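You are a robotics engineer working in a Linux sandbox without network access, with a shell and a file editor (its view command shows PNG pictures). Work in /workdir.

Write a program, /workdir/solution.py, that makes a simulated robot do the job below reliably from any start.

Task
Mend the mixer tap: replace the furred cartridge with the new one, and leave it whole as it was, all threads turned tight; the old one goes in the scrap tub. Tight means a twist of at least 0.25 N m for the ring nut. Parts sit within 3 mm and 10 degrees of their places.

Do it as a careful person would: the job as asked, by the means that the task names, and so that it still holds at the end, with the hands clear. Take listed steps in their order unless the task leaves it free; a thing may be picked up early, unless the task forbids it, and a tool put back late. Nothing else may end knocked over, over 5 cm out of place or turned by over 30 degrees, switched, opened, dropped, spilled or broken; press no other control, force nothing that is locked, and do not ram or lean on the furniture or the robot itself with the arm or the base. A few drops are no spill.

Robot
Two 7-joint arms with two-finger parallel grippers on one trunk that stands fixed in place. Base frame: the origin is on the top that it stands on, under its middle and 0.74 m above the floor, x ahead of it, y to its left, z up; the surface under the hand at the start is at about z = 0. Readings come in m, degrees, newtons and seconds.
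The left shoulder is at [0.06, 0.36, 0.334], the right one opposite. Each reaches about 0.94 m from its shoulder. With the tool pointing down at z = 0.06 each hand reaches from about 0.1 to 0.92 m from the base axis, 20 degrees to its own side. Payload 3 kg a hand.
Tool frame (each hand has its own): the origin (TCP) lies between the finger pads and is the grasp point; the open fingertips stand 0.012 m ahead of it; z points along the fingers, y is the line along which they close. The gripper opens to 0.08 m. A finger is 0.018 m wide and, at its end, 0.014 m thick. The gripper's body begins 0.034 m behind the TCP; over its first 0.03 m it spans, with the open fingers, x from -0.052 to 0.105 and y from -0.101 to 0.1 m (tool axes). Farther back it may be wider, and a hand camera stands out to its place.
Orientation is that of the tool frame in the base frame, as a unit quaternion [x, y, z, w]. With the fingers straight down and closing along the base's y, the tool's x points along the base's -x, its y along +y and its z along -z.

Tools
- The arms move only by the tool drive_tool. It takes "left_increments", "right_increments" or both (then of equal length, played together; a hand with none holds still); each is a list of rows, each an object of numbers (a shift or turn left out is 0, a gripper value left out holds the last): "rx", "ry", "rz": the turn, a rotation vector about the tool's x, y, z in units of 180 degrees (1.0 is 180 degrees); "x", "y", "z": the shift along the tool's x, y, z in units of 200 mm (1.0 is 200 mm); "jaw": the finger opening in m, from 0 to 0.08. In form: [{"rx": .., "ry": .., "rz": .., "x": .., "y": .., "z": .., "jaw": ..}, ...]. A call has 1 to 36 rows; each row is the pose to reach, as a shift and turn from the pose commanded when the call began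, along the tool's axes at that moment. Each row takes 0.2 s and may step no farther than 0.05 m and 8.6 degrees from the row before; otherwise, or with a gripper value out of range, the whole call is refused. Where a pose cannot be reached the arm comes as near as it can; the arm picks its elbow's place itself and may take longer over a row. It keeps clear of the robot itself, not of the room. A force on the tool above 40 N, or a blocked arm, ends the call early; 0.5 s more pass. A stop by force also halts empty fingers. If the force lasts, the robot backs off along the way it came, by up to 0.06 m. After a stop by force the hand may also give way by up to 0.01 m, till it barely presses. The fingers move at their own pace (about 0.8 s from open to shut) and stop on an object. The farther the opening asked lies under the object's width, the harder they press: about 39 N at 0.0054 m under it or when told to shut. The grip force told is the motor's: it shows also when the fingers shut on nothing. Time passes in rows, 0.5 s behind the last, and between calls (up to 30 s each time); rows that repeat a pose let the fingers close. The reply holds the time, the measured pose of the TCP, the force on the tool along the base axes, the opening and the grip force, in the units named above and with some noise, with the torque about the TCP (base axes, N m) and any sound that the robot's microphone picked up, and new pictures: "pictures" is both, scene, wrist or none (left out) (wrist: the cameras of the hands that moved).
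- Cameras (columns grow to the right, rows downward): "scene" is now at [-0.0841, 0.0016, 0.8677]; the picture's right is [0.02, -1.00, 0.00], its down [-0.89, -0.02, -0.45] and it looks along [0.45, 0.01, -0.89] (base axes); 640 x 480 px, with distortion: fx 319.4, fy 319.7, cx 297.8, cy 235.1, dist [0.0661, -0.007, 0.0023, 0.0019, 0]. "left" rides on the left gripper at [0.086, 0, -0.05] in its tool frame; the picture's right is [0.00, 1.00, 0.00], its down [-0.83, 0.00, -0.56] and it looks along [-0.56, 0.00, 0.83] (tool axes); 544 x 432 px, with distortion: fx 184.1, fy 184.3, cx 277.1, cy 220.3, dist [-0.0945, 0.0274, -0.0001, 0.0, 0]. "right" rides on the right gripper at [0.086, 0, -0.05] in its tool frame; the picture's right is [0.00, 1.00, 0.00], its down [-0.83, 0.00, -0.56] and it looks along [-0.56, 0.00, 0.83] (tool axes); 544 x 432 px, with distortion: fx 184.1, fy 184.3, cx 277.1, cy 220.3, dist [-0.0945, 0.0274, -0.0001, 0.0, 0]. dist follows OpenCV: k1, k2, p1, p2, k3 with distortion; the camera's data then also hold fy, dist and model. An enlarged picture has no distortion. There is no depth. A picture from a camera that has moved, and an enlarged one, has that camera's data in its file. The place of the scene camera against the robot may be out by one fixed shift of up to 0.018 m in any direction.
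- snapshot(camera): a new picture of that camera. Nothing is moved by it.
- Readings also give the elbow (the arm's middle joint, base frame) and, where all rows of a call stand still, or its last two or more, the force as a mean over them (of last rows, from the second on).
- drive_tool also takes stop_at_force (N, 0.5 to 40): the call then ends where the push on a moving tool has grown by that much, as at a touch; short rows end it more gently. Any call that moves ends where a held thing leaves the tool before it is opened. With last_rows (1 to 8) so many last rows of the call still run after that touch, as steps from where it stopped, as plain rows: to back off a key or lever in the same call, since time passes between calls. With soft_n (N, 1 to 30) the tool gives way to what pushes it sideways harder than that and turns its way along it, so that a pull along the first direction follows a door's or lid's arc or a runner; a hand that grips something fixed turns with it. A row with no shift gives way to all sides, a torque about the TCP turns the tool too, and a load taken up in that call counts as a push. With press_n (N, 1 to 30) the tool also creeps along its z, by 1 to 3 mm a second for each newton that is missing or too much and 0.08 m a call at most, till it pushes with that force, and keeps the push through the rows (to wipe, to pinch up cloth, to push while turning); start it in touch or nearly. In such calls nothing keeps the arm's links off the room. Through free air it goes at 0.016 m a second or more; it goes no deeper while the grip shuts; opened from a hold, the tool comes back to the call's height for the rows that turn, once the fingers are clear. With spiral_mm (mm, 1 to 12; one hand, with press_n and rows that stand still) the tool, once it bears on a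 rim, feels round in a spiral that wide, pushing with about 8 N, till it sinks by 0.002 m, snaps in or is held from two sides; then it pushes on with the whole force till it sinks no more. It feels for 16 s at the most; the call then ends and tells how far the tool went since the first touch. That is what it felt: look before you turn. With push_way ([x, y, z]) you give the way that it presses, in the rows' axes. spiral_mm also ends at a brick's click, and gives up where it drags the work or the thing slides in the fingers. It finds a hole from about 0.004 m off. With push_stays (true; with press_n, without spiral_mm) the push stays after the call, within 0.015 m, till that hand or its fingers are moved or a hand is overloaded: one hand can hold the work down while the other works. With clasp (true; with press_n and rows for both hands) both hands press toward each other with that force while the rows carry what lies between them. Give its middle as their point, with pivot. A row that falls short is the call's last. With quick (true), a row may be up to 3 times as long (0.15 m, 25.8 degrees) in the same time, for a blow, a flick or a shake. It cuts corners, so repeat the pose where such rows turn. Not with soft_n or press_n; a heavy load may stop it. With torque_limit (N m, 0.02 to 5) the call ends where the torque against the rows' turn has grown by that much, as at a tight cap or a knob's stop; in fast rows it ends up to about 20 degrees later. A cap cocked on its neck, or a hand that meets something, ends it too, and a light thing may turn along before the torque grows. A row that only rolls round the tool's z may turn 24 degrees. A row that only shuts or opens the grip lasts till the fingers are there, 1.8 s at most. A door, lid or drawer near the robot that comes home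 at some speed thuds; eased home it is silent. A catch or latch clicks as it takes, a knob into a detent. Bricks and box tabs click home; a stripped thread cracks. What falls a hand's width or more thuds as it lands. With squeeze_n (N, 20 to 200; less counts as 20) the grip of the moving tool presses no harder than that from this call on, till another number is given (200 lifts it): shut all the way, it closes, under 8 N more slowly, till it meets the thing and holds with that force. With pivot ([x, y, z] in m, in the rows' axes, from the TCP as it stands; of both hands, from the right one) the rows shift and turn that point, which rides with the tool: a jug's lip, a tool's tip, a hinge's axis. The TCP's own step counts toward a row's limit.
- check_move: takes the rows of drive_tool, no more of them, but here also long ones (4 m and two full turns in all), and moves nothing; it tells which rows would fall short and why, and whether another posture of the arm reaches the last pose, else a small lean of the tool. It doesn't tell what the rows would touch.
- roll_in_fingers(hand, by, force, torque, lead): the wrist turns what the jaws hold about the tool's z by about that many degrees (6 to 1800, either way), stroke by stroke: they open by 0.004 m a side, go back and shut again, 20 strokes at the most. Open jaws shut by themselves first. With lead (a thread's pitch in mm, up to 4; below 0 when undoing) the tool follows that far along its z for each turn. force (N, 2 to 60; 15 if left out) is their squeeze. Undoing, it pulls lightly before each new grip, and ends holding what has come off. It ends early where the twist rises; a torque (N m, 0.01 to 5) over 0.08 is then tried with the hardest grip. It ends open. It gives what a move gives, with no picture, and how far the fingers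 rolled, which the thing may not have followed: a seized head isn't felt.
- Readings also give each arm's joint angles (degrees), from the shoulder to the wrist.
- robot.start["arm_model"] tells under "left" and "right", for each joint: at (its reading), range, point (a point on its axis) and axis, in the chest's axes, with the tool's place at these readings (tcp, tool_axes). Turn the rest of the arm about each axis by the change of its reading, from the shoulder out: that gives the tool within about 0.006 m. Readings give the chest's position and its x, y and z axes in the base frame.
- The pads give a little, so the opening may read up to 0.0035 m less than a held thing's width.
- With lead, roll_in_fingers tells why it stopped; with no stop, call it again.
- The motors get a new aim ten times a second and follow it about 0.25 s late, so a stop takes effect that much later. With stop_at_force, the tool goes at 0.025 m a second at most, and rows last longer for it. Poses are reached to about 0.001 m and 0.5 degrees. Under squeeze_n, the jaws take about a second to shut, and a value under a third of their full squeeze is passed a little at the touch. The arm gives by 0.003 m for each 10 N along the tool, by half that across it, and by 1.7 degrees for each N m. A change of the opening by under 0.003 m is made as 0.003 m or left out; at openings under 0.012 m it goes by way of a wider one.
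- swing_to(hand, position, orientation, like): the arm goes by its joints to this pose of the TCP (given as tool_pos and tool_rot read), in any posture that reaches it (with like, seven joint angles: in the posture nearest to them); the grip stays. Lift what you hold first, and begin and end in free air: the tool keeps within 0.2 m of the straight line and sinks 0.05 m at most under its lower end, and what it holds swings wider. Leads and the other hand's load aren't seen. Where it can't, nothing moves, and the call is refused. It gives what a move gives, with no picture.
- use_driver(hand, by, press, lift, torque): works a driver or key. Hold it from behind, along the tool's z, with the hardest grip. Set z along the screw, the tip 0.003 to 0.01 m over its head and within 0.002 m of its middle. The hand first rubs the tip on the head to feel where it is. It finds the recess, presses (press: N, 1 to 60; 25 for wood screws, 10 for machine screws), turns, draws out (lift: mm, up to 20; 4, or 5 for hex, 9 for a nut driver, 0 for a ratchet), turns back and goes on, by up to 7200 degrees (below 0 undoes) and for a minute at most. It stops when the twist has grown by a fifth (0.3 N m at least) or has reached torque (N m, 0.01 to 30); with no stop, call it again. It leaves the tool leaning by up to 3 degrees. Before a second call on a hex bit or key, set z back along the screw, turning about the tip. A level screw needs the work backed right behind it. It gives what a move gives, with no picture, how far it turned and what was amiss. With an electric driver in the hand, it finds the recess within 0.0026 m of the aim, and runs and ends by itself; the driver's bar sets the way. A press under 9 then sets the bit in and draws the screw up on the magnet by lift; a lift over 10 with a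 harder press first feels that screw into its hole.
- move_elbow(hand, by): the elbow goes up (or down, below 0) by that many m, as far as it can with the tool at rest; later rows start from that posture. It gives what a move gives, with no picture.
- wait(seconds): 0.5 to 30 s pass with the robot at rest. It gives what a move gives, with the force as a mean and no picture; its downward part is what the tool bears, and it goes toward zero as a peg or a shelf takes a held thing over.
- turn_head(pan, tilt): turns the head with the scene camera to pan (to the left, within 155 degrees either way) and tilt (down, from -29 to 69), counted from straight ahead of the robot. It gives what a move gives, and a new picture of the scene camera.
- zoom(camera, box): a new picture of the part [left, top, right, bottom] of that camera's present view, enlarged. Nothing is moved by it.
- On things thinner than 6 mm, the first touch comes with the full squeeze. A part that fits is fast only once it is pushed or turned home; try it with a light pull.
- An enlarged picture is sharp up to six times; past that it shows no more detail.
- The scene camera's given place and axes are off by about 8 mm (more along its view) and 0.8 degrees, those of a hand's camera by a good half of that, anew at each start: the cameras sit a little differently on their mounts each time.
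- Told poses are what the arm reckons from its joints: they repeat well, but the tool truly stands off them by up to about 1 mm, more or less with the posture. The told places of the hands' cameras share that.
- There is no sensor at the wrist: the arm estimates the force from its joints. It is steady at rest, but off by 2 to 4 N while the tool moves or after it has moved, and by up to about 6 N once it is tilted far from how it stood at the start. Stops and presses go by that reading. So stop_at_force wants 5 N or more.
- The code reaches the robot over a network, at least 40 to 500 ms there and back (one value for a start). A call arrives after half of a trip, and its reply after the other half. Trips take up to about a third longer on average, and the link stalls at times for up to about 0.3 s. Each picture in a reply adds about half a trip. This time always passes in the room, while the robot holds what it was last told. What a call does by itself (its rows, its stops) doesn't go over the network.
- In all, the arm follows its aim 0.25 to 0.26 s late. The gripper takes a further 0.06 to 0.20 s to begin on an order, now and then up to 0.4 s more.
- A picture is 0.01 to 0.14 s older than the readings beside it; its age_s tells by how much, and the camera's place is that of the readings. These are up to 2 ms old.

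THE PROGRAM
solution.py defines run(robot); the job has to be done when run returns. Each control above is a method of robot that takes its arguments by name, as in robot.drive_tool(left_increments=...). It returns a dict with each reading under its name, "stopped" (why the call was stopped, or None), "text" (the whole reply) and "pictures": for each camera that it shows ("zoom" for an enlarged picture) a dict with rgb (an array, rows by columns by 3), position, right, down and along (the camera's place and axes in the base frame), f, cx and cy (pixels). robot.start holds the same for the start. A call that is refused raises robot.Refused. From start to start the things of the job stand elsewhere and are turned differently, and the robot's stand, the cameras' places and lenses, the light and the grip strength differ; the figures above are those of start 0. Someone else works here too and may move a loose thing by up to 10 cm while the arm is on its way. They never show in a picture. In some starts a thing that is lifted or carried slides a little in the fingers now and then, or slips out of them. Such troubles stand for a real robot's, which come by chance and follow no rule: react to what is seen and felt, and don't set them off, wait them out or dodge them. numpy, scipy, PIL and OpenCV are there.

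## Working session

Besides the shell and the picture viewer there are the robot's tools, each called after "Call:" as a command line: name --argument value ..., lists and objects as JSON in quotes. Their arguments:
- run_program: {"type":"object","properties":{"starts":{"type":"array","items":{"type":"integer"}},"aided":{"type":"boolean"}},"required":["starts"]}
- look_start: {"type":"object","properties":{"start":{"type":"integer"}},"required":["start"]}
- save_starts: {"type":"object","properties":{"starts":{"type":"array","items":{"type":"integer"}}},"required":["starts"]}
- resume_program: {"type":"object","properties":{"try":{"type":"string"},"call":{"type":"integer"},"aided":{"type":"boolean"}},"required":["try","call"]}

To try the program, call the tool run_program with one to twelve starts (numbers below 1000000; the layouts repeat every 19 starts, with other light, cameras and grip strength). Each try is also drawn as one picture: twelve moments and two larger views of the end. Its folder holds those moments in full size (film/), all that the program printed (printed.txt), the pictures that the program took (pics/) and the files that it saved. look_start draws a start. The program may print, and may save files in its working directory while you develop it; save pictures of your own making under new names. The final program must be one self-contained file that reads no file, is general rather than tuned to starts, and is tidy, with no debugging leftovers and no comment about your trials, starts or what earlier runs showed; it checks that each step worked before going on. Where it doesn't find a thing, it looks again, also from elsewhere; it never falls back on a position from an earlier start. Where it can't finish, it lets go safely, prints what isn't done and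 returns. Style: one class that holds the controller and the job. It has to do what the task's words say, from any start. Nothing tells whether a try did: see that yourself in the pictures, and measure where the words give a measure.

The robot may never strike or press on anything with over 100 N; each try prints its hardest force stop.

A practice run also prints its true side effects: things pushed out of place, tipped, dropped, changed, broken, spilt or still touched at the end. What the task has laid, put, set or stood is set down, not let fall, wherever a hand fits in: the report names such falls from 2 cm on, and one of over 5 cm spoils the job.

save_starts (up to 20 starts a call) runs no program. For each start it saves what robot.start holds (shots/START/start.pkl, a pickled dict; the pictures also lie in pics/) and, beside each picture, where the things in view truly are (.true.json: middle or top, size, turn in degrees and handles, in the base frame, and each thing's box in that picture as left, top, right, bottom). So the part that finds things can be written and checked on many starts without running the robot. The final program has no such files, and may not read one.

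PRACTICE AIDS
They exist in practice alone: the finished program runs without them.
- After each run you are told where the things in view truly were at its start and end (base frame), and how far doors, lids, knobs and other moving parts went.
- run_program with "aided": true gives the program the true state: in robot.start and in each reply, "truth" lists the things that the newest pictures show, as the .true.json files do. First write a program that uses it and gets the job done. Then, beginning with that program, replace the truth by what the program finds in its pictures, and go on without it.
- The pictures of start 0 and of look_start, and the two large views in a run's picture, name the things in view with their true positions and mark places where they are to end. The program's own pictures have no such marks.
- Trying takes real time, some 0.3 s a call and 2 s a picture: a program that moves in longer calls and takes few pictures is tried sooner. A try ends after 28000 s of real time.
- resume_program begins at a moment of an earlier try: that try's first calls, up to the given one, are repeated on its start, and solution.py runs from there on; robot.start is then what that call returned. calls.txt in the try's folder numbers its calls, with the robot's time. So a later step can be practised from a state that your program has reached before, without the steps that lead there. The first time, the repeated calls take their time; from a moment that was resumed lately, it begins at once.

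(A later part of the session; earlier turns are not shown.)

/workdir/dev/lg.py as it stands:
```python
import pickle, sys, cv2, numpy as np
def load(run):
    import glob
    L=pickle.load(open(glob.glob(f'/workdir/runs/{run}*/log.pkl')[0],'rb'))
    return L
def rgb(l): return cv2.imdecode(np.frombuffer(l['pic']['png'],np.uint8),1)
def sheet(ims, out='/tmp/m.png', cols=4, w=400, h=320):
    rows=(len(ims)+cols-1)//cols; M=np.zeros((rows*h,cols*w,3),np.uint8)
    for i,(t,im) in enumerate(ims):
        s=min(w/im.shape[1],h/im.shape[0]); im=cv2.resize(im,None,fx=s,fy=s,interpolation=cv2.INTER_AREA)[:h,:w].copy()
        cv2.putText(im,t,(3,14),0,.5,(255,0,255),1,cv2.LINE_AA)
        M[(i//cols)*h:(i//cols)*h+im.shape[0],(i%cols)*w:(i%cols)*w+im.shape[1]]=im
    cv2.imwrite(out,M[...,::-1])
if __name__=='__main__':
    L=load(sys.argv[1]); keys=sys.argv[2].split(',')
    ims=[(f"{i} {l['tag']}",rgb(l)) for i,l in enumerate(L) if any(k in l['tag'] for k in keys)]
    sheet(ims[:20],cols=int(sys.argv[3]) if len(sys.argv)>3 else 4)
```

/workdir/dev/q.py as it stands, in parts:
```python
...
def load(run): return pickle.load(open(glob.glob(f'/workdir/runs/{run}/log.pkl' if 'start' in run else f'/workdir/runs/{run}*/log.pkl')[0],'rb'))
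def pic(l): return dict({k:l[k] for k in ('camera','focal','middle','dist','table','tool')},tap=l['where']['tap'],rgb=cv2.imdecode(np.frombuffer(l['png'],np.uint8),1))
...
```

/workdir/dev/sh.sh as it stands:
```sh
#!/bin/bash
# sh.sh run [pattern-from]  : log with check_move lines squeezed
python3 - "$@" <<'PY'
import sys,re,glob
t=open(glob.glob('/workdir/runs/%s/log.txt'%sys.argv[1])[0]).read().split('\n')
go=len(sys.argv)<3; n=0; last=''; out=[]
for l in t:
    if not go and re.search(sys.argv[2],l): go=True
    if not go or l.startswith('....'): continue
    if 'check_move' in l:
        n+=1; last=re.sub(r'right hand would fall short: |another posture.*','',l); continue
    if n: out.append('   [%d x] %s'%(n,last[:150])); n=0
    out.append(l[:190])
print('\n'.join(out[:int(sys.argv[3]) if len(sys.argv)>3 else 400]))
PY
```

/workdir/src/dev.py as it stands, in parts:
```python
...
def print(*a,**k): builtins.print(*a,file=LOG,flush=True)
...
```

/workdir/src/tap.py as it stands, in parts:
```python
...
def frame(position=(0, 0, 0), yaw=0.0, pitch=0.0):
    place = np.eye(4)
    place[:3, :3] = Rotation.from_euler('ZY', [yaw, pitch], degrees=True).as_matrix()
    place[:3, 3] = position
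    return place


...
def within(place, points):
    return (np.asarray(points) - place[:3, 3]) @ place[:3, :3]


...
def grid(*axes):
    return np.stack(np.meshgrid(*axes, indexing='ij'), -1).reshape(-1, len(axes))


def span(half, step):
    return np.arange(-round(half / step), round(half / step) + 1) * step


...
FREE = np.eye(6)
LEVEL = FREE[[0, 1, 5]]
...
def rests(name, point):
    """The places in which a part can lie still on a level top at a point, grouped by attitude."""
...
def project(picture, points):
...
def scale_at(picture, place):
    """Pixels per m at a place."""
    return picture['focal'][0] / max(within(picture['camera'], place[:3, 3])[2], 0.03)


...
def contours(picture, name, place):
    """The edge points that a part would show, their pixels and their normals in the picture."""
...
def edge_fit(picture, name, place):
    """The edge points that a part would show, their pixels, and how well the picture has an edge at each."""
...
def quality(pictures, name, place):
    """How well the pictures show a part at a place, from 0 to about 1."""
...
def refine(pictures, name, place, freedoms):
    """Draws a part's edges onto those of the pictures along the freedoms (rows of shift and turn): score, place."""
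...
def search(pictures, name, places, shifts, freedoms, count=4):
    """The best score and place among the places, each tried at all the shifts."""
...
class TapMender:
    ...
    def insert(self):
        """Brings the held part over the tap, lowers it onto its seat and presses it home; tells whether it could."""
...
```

```bash
cd /workdir; python - <<'E'
import glob,re,collections
D=collections.defaultdict(list)
for f in sorted(glob.glob('runs/03*/log.txt')):
    step=None
    for l in open(f,errors='replace'):
        m=re.search(r'STEP (\w+) ?(.*)',l)
        if m: step=m.group(2)
        m=re.search(r'pressed by (\S+) of (\S+)',l)
        if m: D[step].append((float(m.group(2)),round(float(m.group(2))-float(m.group(1)),1)))
for k,v in D.items(): print(k,len(v),'before',sorted(a for a,b in v)[::max(1,len(v)//8)],max(a for a,b in v),'after',sorted(b for a,b in v)[::max(1,len(v)//8)],sorted(b for a,b in v)[-3:])
E
dev/sh.sh 039_start201 'STEP put_on dome' 70
```

```text
new cartridge 7 before [-0.3, 0.2, 0.2, 0.4, 0.4, 0.8, 1.0] 1.0 after [-0.6, -0.4, -0.1, 0.1, 0.3, 0.7, 0.9] [0.3, 0.7, 0.9]
dome 5 before [1.0, 1.0, 1.3, 1.4, 1.8] 1.8 after [-4.0, -3.8, -3.8, -3.7, -3.2] [-3.8, -3.7, -3.2]
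adapter 4 before [0.5, 4.9, 8.6, 9.4] 9.4 after [0.5, 0.5, 0.6, 9.3] [0.5, 0.6, 9.3]
handle 3 before [0.8, 1.0, 1.7] 1.7 after [-0.3, 0.1, 0.5] [-0.3, 0.1, 0.5]
 846.6 #433 STEP put_on dome
 854.7 #437   inspect dome [ 0.6263 -0.2734  0.    ] [] q 0.66 at [ 0.6268 -0.2734  0.    ] yaw 0.5 tilt 0.1 | err [ 0.8  0.6 -0. ] yaw 0 tilt 0
 854.7 #437   options dome 96 [[17.057, 0.0, 0.0, 0.08], [22.056, 15.0, 0.0, 0.08], [22.056, -15.0, 0.0, 0.08]]
 854.7 #438   grasp dome [0.     0.     0.0798] [ 0.6268 -0.2734  0.074   0.4902 -0.    ]
 862.8 #441   look dome q 0.66 at [ 0.6265 -0.2734 -0.0004] yaw 0.5 tilt 0.1 | err [ 0.4  0.6 -0.4] yaw 0 tilt 0
 878.3 #451   hold dome q 0.79 seen-grasp [ 0.4  0.2 -0.5] pitch 0.1  err [ 0.4 -0.2 -0.4] yaw 0 tilt 0
 890.5 #458   hold dome q 0.70 seen-grasp [ 0.4  0.2 -0.6] pitch 0.0  err [-0.4 -0.2 -0.8] yaw 0 tilt 0
 904.5 #463       drive_tool stopped in row 32 : force z 0.1445 F [-0.5, 3.6, 2.1] w 0.0547
 904.5 #463   descend True over 1.0 side [0.6 0.2] [0.3552 0.1002 0.1435 1.0316 0.2297]
 909.1 #464       drive_tool heard: snap | stopped in row 18 : force z 0.1398 F [0.8, 5.1, -0.5] w 0.0547
 909.1 #464   pressed by 4.7 of 1.0 [0.8, 5.1, -0.5]
 922.4 #474   on tap? dome q 0.58 at [0.3546 0.1003 0.1181] yaw 0.5 tilt 0.0 | err [-0.4  0.3  0.1] yaw 0 tilt 0
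 922.4 #474   SEATED dome [-0.3  0.1  0.1]
 922.4 #474 STEP put_on ring
 929.0 #478   inspect ring [ 0.5209 -0.2749  0.    ] [] q 0.94 at [ 0.5211 -0.2746  0.    ] yaw 0.6 tilt 0.3 | err [ 0.2  0.4 -0. ] yaw 1 tilt 0
 929.0 #478   options ring 122 [[36.804, 30.0, 0.0, 0.049], [41.128, 0.0, 0.0, 0.049], [44.24, 15.0, 0.0, 0.048]]
 929.0 #479   grasp ring [30.      0.      0.0485] [ 0.5212 -0.2747  0.053  30.604  -0.    ]
 935.0 #482   LOSE ring ['pick', 'look']
 935.0 #482   look ring NOT SEEN q 0.02
Trying again: the ring is no longer where it was.
 942.2 #488   sift ring [[0.47, -0.245]] [0.85] -> [([0.473, -0.242, 0.0], 0)]
 953.1 #496   inspect ring [ 0.4726 -0.2424  0.    ] [0.72 0.69] q 0.69 at [ 0.4729 -0.242   0.01  ] yaw -0.0 tilt 180.0 | err [-0.1 -0.   0. ] yaw -3 tilt 0
 958.2 #500   inspect ring [ 0.4729 -0.242   0.    ] [] q 0.71 at [ 0.4732 -0.2422  0.01  ] yaw -0.0 tilt 180.0 | err [ 0.2 -0.2  0. ] yaw -3 tilt 0
 958.2 #500   options ring 96 [[424.782, 135.0, -30.0, 0.048], [431.299, 150.0, -30.0, 0.048], [433.989, 165.0, -30.0, 0.048]]
 958.2 #501   grasp ring [135.     -30.       0.0483] [  0.4732  -0.2422   0.0559 135.     -30.    ]
 965.8 #504   look ring q 0.67 at [ 0.473  -0.2423  0.0101] yaw 0.0 tilt 180.0 | err [ 0.  -0.3  0.1] yaw -3 tilt 0
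 976.9 #511   hold ring q 0.78 seen-grasp [-1.5  0.3  1.5] pitch 147.5  err [-0.2  0.5  0.1] yaw -4 tilt 0
 993.0 #521   hold ring q 0.83 seen-grasp [-0.2  0.1  1.7] pitch 146.9  err [-0.4  0.9  0. ] yaw -3 tilt 81
 993.0 #521   SLID 1.1 [ 1.2 -0.2  0.2] [-0.   0.6  0. ]
 999.3 #523       drive_tool stopped in row 9 : force z 0.0147 F [3.3, 4.2, 2.0] w 0.0231
 999.3 #523   descend True over 0.1 side [-0.1 -0.4] [  0.55    -0.35     0.0146 120.      50.9163]
1012.7 #533   inspect ring [ 0.5557 -0.3601  0.    ] [0.87 0.82] q 0.82 at [ 0.5489 -0.357   0.0122] yaw -60.7 tilt 90.0 | err [ 0.4 -0.4  0.2] yaw 0 tilt 90
1019.0 #538   inspect ring [ 0.5514 -0.3614  0.    ] [] q 0.86 at [ 0.5489 -0.3567  0.0122] yaw -60.6 tilt 90.0 | err [ 0.4 -0.1  0.2] yaw 0 tilt 90
1019.0 #538   options ring 214 [[78.543, -180.0, 0.0, 0.048], [92.94, -180.0, -15.0, 0.048], [108.469, -180.0, -30.0, 0.048]]
1019.0 #539   grasp ring [-180.        0.        0.0484] [  0.5514  -0.3611   0.0644 119.4043  -0.    ]
1024.1 #542   look ring q 0.79 at [ 0.5489 -0.3568  0.0117] yaw -60.6 tilt 90.0 | err [ 0.3 -0.1 -0.3] yaw 0 tilt 90
1035.3 #549   hold ring q 0.70 seen-grasp [-0.4  0.3 -0.2] pitch 88.4  err [ 0.3 -0.1 -0.3] yaw 0 tilt 90
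1055.5 #558   hold ring q 0.74 seen-grasp [-0.7  0.3  0.1] pitch 87.3  err [-0.4  0.4 -0.2] yaw 30 tilt 141
1061.8 #560       drive_tool stopped in row 9 : force z 0.0147 F [-1.2, 3.2, 2.4] w 0.0238
1061.8 #560   descend True over 0.1 side [-0.4  0.2] [  0.52    -0.41     0.0146 -60.      50.8021]
1075.1 #570   inspect ring [ 0.5192 -0.4092  0.    ] [0.79 0.77] q 0.77 at [ 0.5277 -0.4173  0.01  ] yaw -0.0 tilt 180.0 | err [ 0.7 -0.3  0. ] yaw -89 tilt 180
1081.5 #575   inspect ring [ 0.5277 -0.4173  0.    ] [] q 0.81 at [ 0.5276 -0.4171  0.01  ] yaw -0.0 tilt 180.0 | err [ 0.6 -0.1  0. ] yaw -89 tilt 180
1081.5 #575   options ring 218 [[407.342, 45.0, -30.0, 0.048], [407.342, 150.0, -30.0, 0.048], [407.342, -60.0, -30.0, 0.048]]
1081.5 #576   grasp ring [ 45.     -30.       0.0483] [  0.5276  -0.4171   0.0559  45.     -30.    ]
1093.3 #581   look ring q 0.82 at [ 0.5275 -0.4171  0.0101] yaw -0.0 tilt 180.0 | err [ 0.5 -0.1  0.1] yaw -89 tilt 180
1101.3 #586   hold ring q 0.69 seen-grasp [ 0.3  0.1 -0.2] pitch 149.8  err [ 0.7 -0.2  0.1] yaw -89 tilt 180
1114.9 #594   hold ring q 0.79 seen-grasp [-0.5  0.1  1. ] pitch 146.3  err [0.4 0.5 0.2] yaw -27 tilt 102
1114.9 #594   SLID 0.7 [-0.8  0.   1.2] [-0.   3.5 -0. ]
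1120.8 #596       drive_tool stopped in row 7 : force z 0.0154 F [-0.1, 5.4, 3.6] w 0.0231
1120.8 #596   descend True over 0.3 side [-0.5 -1.1] [ 0.19   -0.08    0.0151  0.     48.2035]
1134.8 #606   inspect ring [ 0.1781 -0.0811  0.    ] [0.92 0.83] q 0.83 at [ 0.1865 -0.0852  0.0122] yaw 179.7 tilt 90.0 | err [-0.5 -0.2  0.2] yaw -179 tilt 90
1141.4 #611   inspect ring [ 0.1815 -0.0852  0.    ] [] q 0.95 at [ 0.1866 -0.0853  0.0122] yaw 179.7 tilt 90.0 | err [-0.4 -0.3  0.2] yaw -179 tilt 90
1141.4 #611   options ring 140 [[78.543, -180.0, 0.0, 0.048], [118.543, -180.0, 0.0, 0.032], [191.043, 165.0, 0.0, 0.05]]
1141.4 #612   grasp ring [-180.        0.        0.0484] [ 0.1816 -0.0853  0.0644 -0.2776 -0.    ]
1146.5 #615   look ring q 0.89 at [ 0.1866 -0.0851  0.0121] yaw 179.6 tilt 90.0 | err [-0.4 -0.1  0.1] yaw -179 tilt 90
1153.3 #619   hold ring q 0.70 seen-grasp [ 0.4  0.2 -0.3] pitch 90.3  err [-0.4 -0.1  0.1] yaw -179 tilt 90
1169.1 #629   hold ring q 0.81 seen-grasp [-0.3  0.2  3.8] pitch 89.3  err [ 2.  -2.2  2. ] yaw -88 tilt 39
1169.1 #629   SLID 3.9 [-0.6 -0.   4.2] [0. 1. 0.]
1176.8 #636   hold ring q 0.80 seen-grasp [ 0.4  0.2 -0.4] pitch 89.2  err [ 0.4 -0.6 -1. ] yaw -88 tilt 40
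1183.3 #638       drive_tool stopped in row 9 : force z 0.0148 F [-0.3, 4.7, 1.7] w 0.0231
1183.3 #638   descend True over -0.5 side [ 0.5 -0.7] [  0.52    -0.41     0.0153 -60.      49.9828]
1196.6 #648   inspect ring [ 0.5188 -0.4078  0.    ] [0.97 0.93] q 0.93 at [ 0.5225 -0.4105  0.    ] yaw -0.0 tilt 0.0 | err [0.5 0.5 0. ] yaw 148 tilt 0
1203.0 #653   inspect ring [ 0.5225 -0.4105  0.    ] [] q 0.95 at [ 0.5225 -0.4105  0.    ] yaw -0.0 tilt 0.0 | err [0.5 0.5 0. ] yaw 148 tilt 0
1203.0 #653   options ring 142 [[5.0, 0.0, 0.0, 0.048], [10.0, -15.0, 0.0, 0.048], [10.0, 15.0, 0.0, 0.048]]
1203.0 #654   grasp ring [0.     0.     0.0484] [ 0.5225 -0.4105  0.053   0.     -0.    ]
1209.1 #657   look ring q 0.93 at [ 0.5225 -0.4104 -0.0002] yaw -0.0 tilt 0.0 | err [ 0.5  0.6 -0.2] yaw 148 tilt 0
1219.8 #664   hold ring q 0.80 seen-grasp [-0.3  0.2 -0.3] pitch 0.2  err [ 0.5 -0.1 -0.2] yaw 148 tilt 0
1232.2 #671   hold ring q 0.81 seen-grasp [ 0.1  0.2 -0.5] pitch 0.4  err [-0.5  0.8  0.1] yaw 148 tilt 0
1242.7 #676   descend True over -0.3 side [-0.4  0.1] [ 0.355   0.1002  0.1665  0.7193 -0.0002]
1256.0 #686   on tap? ring q 0.76 at [0.3544 0.1004 0.1531] yaw 0.5 tilt 0.0 | err [-0.6  0.4  0.1] yaw 148 tilt 0
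```

```bash
cd /workdir; cat dev/q.py | head -60; cat dev/f5.py; cat dev/fall.py
```

```text
import sys,pickle,glob
sys.path.insert(0,'/workdir/dev')
exec(open('/workdir/src/tap.py').read())
from lg import sheet
np.set_printoptions(precision=4, suppress=True, linewidth=200)
OFF = {'handle':(-.0365,0,.018),'new cartridge':(-.0013,0,.0395),'old cartridge':(-.0013,0,.0395)}
def load(run): return pickle.load(open(glob.glob(f'/workdir/runs/{run}/log.pkl' if 'start' in run else f'/workdir/runs/{run}*/log.pkl')[0],'rb'))
def pic(l): return dict({k:l[k] for k in ('camera','focal','middle','dist','table','tool')},tap=l['where']['tap'],rgb=cv2.imdecode(np.frombuffer(l['png'],np.uint8),1))
def true(l,name):
    t=l['truth'][name]
    return frame(t['centre'], t['yaw']+90)@frame(-np.array(OFF.get(name,(0,0,PARTS[name]['height']/2))))
def draw(p,name,place,col=(0,255,0),im=None):
    im=p['rgb'].copy() if im is None else im
    for u in contours(p,name,place)[1]: cv2.circle(im,tuple(int(x) for x in (u*16).round()),16,col,-1,cv2.LINE_AA,4)
    return im
if __name__=='__main__':
    L=load(sys.argv[1]); a,b=int(sys.argv[2]),int(sys.argv[3]); ims=[]
    for l in L:
        if a<=l['call']<=b:
            p=pic(l); im=p['rgb'].copy()
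            if len(sys.argv)>4:
                for n,P in l['where'].items():
                    if n in PARTS and n in sys.argv[4]: draw(p,n,P,im=im)
                if l['held'] and l['grasp'] is not None: draw(p,l['held'],l['tool']@l['grasp'],(255,255,0),im)
            ims.append(('#%d %s'%(l['call'],l['tag']),im))
    n=len(ims); print(n,'pictures'); 
    if n<=4: sheet(ims,cols=2,w=640,h=510)
    elif n<=9: sheet(ims,cols=3,w=500,h=400)
    else: sheet(ims[:20])
import sys,time; sys.path.insert(0,'/workdir/dev')
from f1 import *
out={}
for i,s in enumerate(S):
    name=s['name']; c=np.array(s['truth']['centre']); point=np.r_[c[:2],support(s['close'][0],c)]
    pictures=views(s)
    f=identify(pictures,name,point,.045 if name=='handle' else .018)
    if f[0]<.66: f=propped(pictures,name,f)
    ok=abs(tilt_of(f[1])-s['truth']['tilt'])<8 and np.linalg.norm(cen(name,f[1])-c)<.004
    print(i,name,len(pictures),s['truth']['tilt'],'q %.2f tilt %.0f'%(f[0],tilt_of(f[1])),'' if ok and f[0]>GOOD else 'BAD',flush=True)
    if ok: out[i]=f[1]
pickle.dump(out,open('/tmp/fits.pkl','wb'))
import sys; sys.path.insert(0,'/workdir/dev')
from q import *
import re,ast,os
def samples():
    if os.path.exists('/tmp/fall.pkl'): return pickle.load(open('/tmp/fall.pkl','rb'))
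    out=[]
    for d in sorted(glob.glob('/workdir/runs/037_*')):
        run=d.split('/')[-1]; L=load(run)
        for line in open(d+'/log.txt'):
            m=re.search(r'#(\d+) FALLEN (.*?) (\{.*)',line)
            if not m: continue
            call,name,tr=int(m[1]),m[2],ast.literal_eval(m[3])
            ls=[l for l in L if l['tag'].startswith('data/'+name)]
            wide=[l for l in ls if l['call']<=call][-1]; cl=[l for l in ls if l['call']>call]
            out.append(dict(run=run,name=name,truth=tr,wide=wide,close=cl))
    pickle.dump(out,open('/tmp/fall.pkl','wb')); return out
if __name__=='__main__':
    S=samples(); ims=[]
    for i,s in enumerate(S):
        if s['name']==sys.argv[1]:
            for l in s['close'][1:3]: ims.append(('%d tilt %d'%(i,s['truth']['tilt']),pic(l)['rgb']))
    sheet(ims,cols=4,w=380,h=300)
```

```bash
cd /workdir; python dev/q.py 039_start201 488 496; cat > /tmp/t1.py <<'E'
import sys; sys.path.insert(0,'/workdir/dev')
from q import *
L=load('039_start201')
for calls in ((489,496),(563,570),(640,648)):
    ls=[l for l in L if calls[0]<=l['call']<=calls[1] and 'inspect' in l['tag']]; P=[pic(l) for l in ls]
    t=ls[0]['truth']['ring']; pt=np.r_[t['centre'][:2],0]
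    print(calls,len(P),t['tilt'])
    for ps in ([P[0]],[P[1]],P):
        shifts = grid(span(.018, 0.003), span(.018, 0.003), [0])
        fits = [search(ps, 'ring', places, shifts, LEVEL, 12) for places in rests('ring', pt)]
        print([(round(f[0],2),len(contours(ps[0],'ring',f[1])[0]),round((f[0]-.27)*len(contours(ps[0],'ring',f[1])[0]),1)) for f in fits], [round(refine(ps,'ring',f[1],FREE[[0,1,2]])[0],2) for f in fits])
E
python /tmp/t1.py
```

```text
3 pictures
(489, 496) 2 0
[(np.float64(0.93), 79, np.float64(52.3)), (np.float64(0.72), 121, np.float64(54.0)), (np.float64(0.28), 59, np.float64(0.7))] [np.float64(0.93), np.float64(0.71), np.float64(0.32)]
[(np.float64(0.82), 121, np.float64(66.8)), (np.float64(0.67), 141, np.float64(56.7)), (np.float64(0.49), 119, np.float64(25.6))] [np.float64(0.82), np.float64(0.67), np.float64(0.49)]
[(np.float64(0.87), 79, np.float64(47.6)), (np.float64(0.69), 121, np.float64(51.1)), (np.float64(0.34), 83, np.float64(5.8))] [np.float64(0.88), np.float64(0.69), np.float64(0.34)]
(563, 570) 2 180
[(np.float64(0.94), 79, np.float64(53.0)), (np.float64(0.79), 113, np.float64(58.9)), (np.float64(0.3), 119, np.float64(4.1))] [np.float64(0.94), np.float64(0.79), np.float64(0.32)]
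[(np.float64(0.85), 121, np.float64(70.7)), (np.float64(0.76), 143, np.float64(69.4)), (np.float64(0.45), 120, np.float64(21.4))] [np.float64(0.85), np.float64(0.75), np.float64(0.45)]
[(np.float64(0.87), 79, np.float64(47.2)), (np.float64(0.77), 113, np.float64(56.3)), (np.float64(0.33), 116, np.float64(6.7))] [np.float64(0.9), np.float64(0.78), np.float64(0.35)]
(640, 648) 2 0
[(np.float64(0.97), 79, np.float64(55.4)), (np.float64(0.67), 121, np.float64(48.9)), (np.float64(0.33), 63, np.float64(3.9))] [np.float64(0.96), np.float64(0.68), np.float64(0.33)]
[(np.float64(0.89), 121, np.float64(74.8)), (np.float64(0.65), 143, np.float64(54.1)), (np.float64(0.47), 118, np.float64(24.1))] [np.float64(0.89), np.float64(0.65), np.float64(0.49)]
[(np.float64(0.93), 79, np.float64(51.9)), (np.float64(0.66), 121, np.float64(47.0)), (np.float64(0.34), 62, np.float64(4.5))] [np.float64(0.93), np.float64(0.66), np.float64(0.34)]
```

View /tmp/m.png

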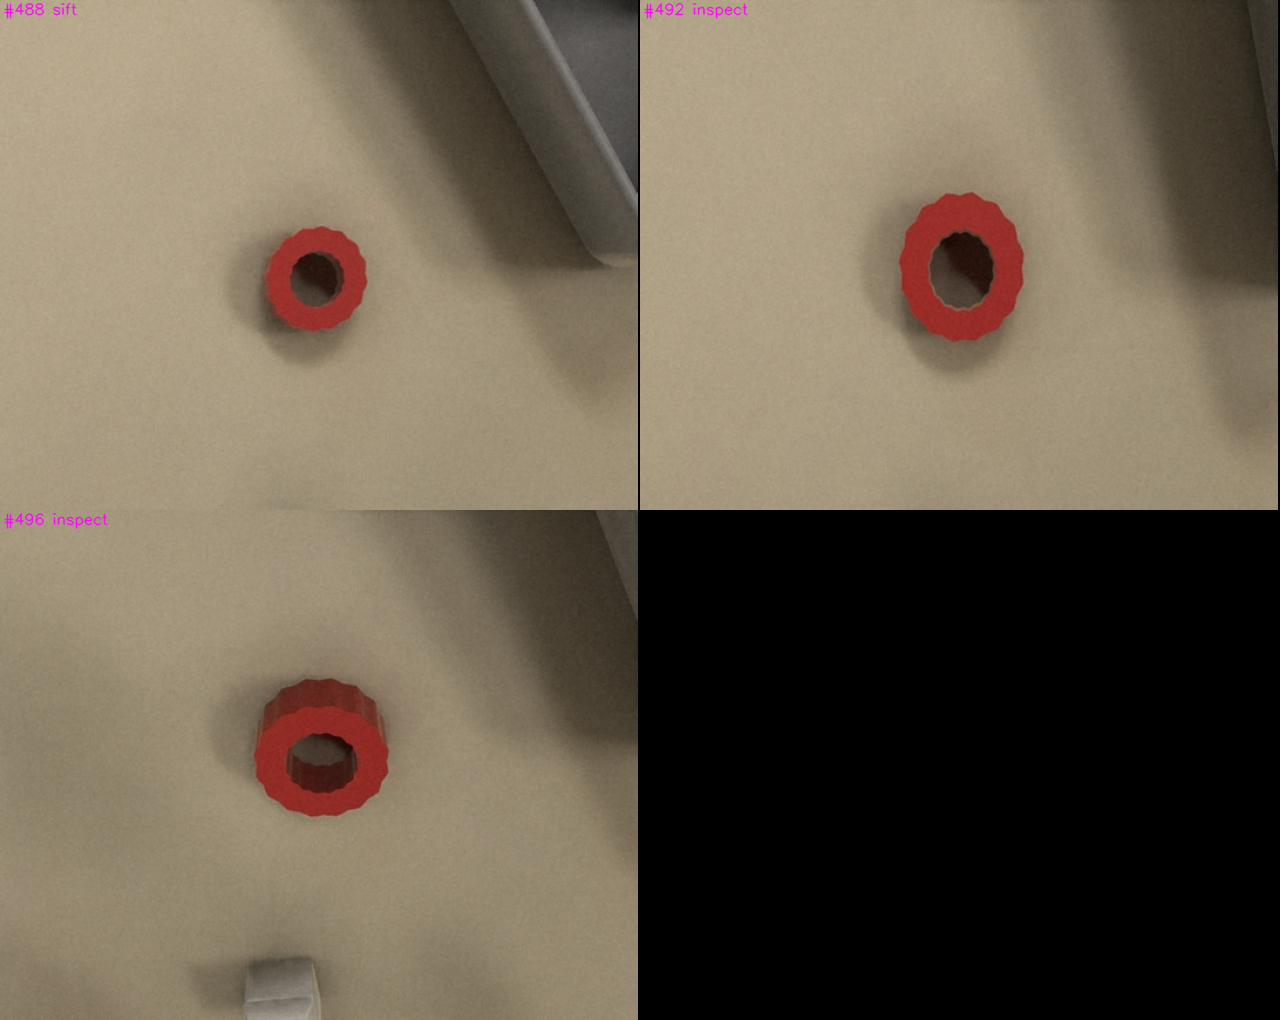

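```bash
cd /workdir; python dev/q.py 039_start201 562 575; cat > /tmp/t2.py <<'E'
import sys; sys.path.insert(0,'/workdir/dev')
from q import *
rows=[]
for d in sorted(glob.glob('runs/03[3-9]*')):
    try: L=load(d.split('/')[1])
    except Exception: continue
    for l in L:
        t=l['truth'].get('ring')
        if not t or l['held']=='ring' or l['dist'] is not None or t['centre'][2]>.05 or t['tilt'] not in (0,180): continue
        if not any(k in l['tag'] for k in ('inspect','data/ring','look','sift')): continue
        p=pic(l); u=project(p,np.array(t['centre'])); 
        if np.linalg.norm(u-np.array(p['rgb'].shape[1::-1])/2)>90: continue
        place=frame(np.r_[t['centre'][:2],0]); q,place=refine([p],'ring',place,LEVEL)
        if q<.5: continue
        f=place@frame((0,0,.01),pitch=180)
        pts,_,e=edge_fit(p,'ring',f); r=np.hypot(*within(f,pts)[:,:2].T); on=(r>.0075)&(r<.008)
        rows.append((t['tilt'],round(float(e[on].mean()),2),round(float(q),2),round(float(quality([p],'ring',f)),2),round(scale_at(p,f)/1000,1),round(float(p['camera'][2,3]),2),l['tag'],d[5:],l['call']))
for r in sorted(rows): print(*r)
E
python /tmp/t2.py
```

```text
3 pictures
0 0.04 0.83 0.61 7.7 0.1 park/look 036_start7 165
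0 0.04 0.83 0.61 7.8 0.11 park/look 039_start200 120
0 0.05 0.91 0.65 7.7 0.11 park/look 033_start0 127
0 0.05 0.92 0.63 7.8 0.1 park/look 036_start2 131
0 0.06 0.89 0.65 7.7 0.11 pick/look 039_start200 469
0 0.06 0.9 0.62 7.7 0.1 pick/look 033_start1 425
0 0.06 0.91 0.62 7.7 0.11 pick/look 033_start15 440
0 0.06 0.91 0.63 7.8 0.1 pick/look 036_start2 484
0 0.06 0.91 0.67 7.8 0.11 park/look 033_start17 125
0 0.06 0.92 0.6 7.7 0.1 pick/look 033_start17 517
0 0.07 0.81 0.56 7.8 0.1 pick/look 033_start14 460
0 0.07 0.89 0.65 7.8 0.1 pick/look 033_start0 424
0 0.07 0.91 0.63 7.8 0.1 park/look 033_start3 122
0 0.07 0.91 0.65 7.7 0.1 park/look 033_start1 119
0 0.07 0.92 0.64 7.8 0.11 park/look 033_start15 124
0 0.07 0.93 0.64 7.8 0.11 park/look 033_start13 122
0 0.07 0.93 0.65 7.8 0.1 pick/look 033_start13 418
0 0.07 0.96 0.66 4.3 0.14 pick/inspect 033_start0 420
0 0.08 0.85 0.61 4.3 0.14 data/ring 037_start0 172
0 0.08 0.91 0.62 7.8 0.1 pick/look 033_start3 487
0 0.08 0.91 0.65 7.9 0.1 pick/look 033_start1 450
0 0.08 0.93 0.68 4.4 0.14 pick/inspect 033_start15 436
0 0.08 0.94 0.68 4.3 0.14 pick/inspect 036_start2 480
0 0.08 0.95 0.69 4.3 0.14 pick/inspect 039_start200 465
0 0.09 0.91 0.64 7.8 0.11 park/look 033_start5 125
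0 0.09 0.91 0.65 7.8 0.1 pick/look 033_start18 458
0 0.09 0.91 0.65 7.8 0.11 park/look 033_start11 129
0 0.09 0.93 0.65 7.7 0.11 park/look 033_start12 127
0 0.09 0.93 0.66 7.8 0.11 park/look 039_start203 120
0 0.09 0.95 0.69 4.4 0.14 pick/inspect 033_start13 414
0 0.1 0.84 0.57 7.7 0.1 park/look 033_start14 136
0 0.1 0.88 0.6 4.6 0.14 data/ring 037_start14 167
0 0.1 0.88 0.65 7.8 0.11 park/look 033_start6 125
0 0.1 0.9 0.63 7.8 0.11 pick/look 033_start12 451
0 0.1 0.91 0.64 7.8 0.11 park/look 033_start18 115
0 0.1 0.92 0.64 7.7 0.11 pick/look 039_start203 427
0 0.1 0.92 0.69 4.3 0.14 pick/inspect 033_start3 483
0 0.1 0.93 0.63 7.8 0.11 pick/look 033_start12 426
0 0.1 0.97 0.7 4.4 0.14 pick/inspect 033_start17 513
0 0.1 0.98 0.71 4.4 0.14 pick/inspect 033_start12 422
0 0.11 0.91 0.64 7.8 0.11 pick/look 033_start11 429
0 0.11 0.92 0.68 4.3 0.14 data/ring 037_start0 168
0 0.11 0.94 0.69 4.4 0.14 pick/inspect 033_start1 421
0 0.11 0.95 0.69 4.3 0.14 pick/inspect 033_start1 446
0 0.11 0.95 0.69 4.4 0.14 data/ring 037_start13 158
0 0.11 0.95 0.69 4.5 0.14 data/ring 037_start5 165
0 0.11 0.99 0.7 4.3 0.14 pick/inspect 033_start17 486
0 0.11 0.99 0.72 4.4 0.14 data/ring 037_start17 181
0 0.12 0.92 0.65 7.7 0.11 pick/look 033_start5 424
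0 0.13 0.83 0.63 4.5 0.14 data/ring 037_start5 169
0 0.13 0.83 0.65 7.8 0.09 park/look 036_start8 132
0 0.13 0.91 0.67 3.4 0.33 data/ring 037_start0 163
0 0.13 0.93 0.69 4.4 0.14 pick/inspect 033_start11 423
0 0.13 0.96 0.72 4.4 0.14 pick/inspect 033_start12 447
0 0.14 0.9 0.63 7.8 0.1 pick/look 039_start201 657
0 0.14 0.9 0.64 7.8 0.1 pick/look 039_start202 504
0 0.14 0.94 0.69 4.3 0.14 pick/inspect 039_start202 498
0 0.14 0.96 0.69 4.3 0.14 pick/inspect 033_start14 456
0 0.15 0.81 0.59 3.4 0.33 data/ring 037_start13 153
0 0.15 0.83 0.62 4.3 0.14 inspect 039_start202 132
0 0.15 0.85 0.63 4.3 0.14 data/ring 037_start14 171
0 0.15 0.87 0.66 7.8 0.11 pick/look 033_start6 398
0 0.15 0.95 0.7 4.4 0.14 pick/inspect 033_start18 453
0 0.15 0.95 0.71 4.4 0.14 pick/inspect 033_start5 418
0 0.15 0.96 0.71 4.3 0.14 pick/inspect 039_start203 423
0 0.15 0.97 0.67 4.2 0.14 park/inspect 039_start201 644
0 0.16 0.94 0.69 4.3 0.14 data/ring 037_start14 163
0 0.16 0.96 0.69 3.5 0.33 data/ring 037_start14 159
0 0.17 0.77 0.58 3.4 0.33 sift 039_start202 124
0 0.17 0.93 0.73 4.3 0.14 inspect 039_start201 492
0 0.18 0.81 0.59 3.3 0.33 data/ring 037_start5 161
0 0.18 0.83 0.58 3.3 0.33 pick/sift 033_start1 442
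0 0.18 0.86 0.62 3.5 0.33 pick/sift 033_start12 443
0 0.18 0.89 0.65 4.6 0.14 park/inspect 039_start201 648
0 0.18 0.9 0.66 7.8 0.1 park/look 036_start4 315
0 0.18 0.91 0.7 4.3 0.14 inspect 039_start202 128
0 0.18 0.94 0.7 4.4 0.14 pick/inspect 033_start6 394
0 0.19 0.85 0.61 3.5 0.33 sift 039_start201 488
0 0.19 0.92 0.66 7.8 0.1 park/look 039_start201 142
0 0.19 0.93 0.71 4.3 0.14 pick/inspect 039_start201 478
0 0.19 0.93 0.72 4.3 0.14 pick/inspect 039_start201 500
0 0.19 0.94 0.59 3.5 0.33 pick/sift 033_start17 509
0 0.2 0.82 0.68 4.7 0.14 inspect 039_start201 496
0 0.21 0.95 0.71 4.3 0.14 pick/inspect 039_start201 653
0 0.22 0.8 0.59 3.4 0.33 data/ring 037_start17 177
0 0.23 0.55 0.3 4.4 0.14 data/ring 037_start17 185
0 0.25 0.82 0.65 7.7 0.06 pick/look 039_start201 504
180 0.49 0.95 0.81 4.3 0.14 pick/inspect 039_start201 575
180 0.52 0.81 0.78 4.4 0.14 data/ring 037_start3 161
180 0.52 0.94 0.79 4.1 0.14 park/inspect 039_start201 566
180 0.54 0.89 0.8 4.4 0.14 data/ring 037_start15 157
180 0.55 0.82 0.69 3.4 0.33 data/ring 037_start3 149
180 0.55 0.96 0.83 4.4 0.14 data/ring 037_start3 153
180 0.57 0.85 0.74 4.5 0.14 park/inspect 039_start201 570
180 0.58 0.81 0.74 3.5 0.33 data/ring 037_start15 153
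180 0.58 0.83 0.83 7.7 0.06 pick/look 039_start201 581
180 0.59 0.78 0.7 4.4 0.14 data/ring 037_start15 165
180 0.8 0.72 0.71 4.7 0.14 data/ring 037_start3 157
```

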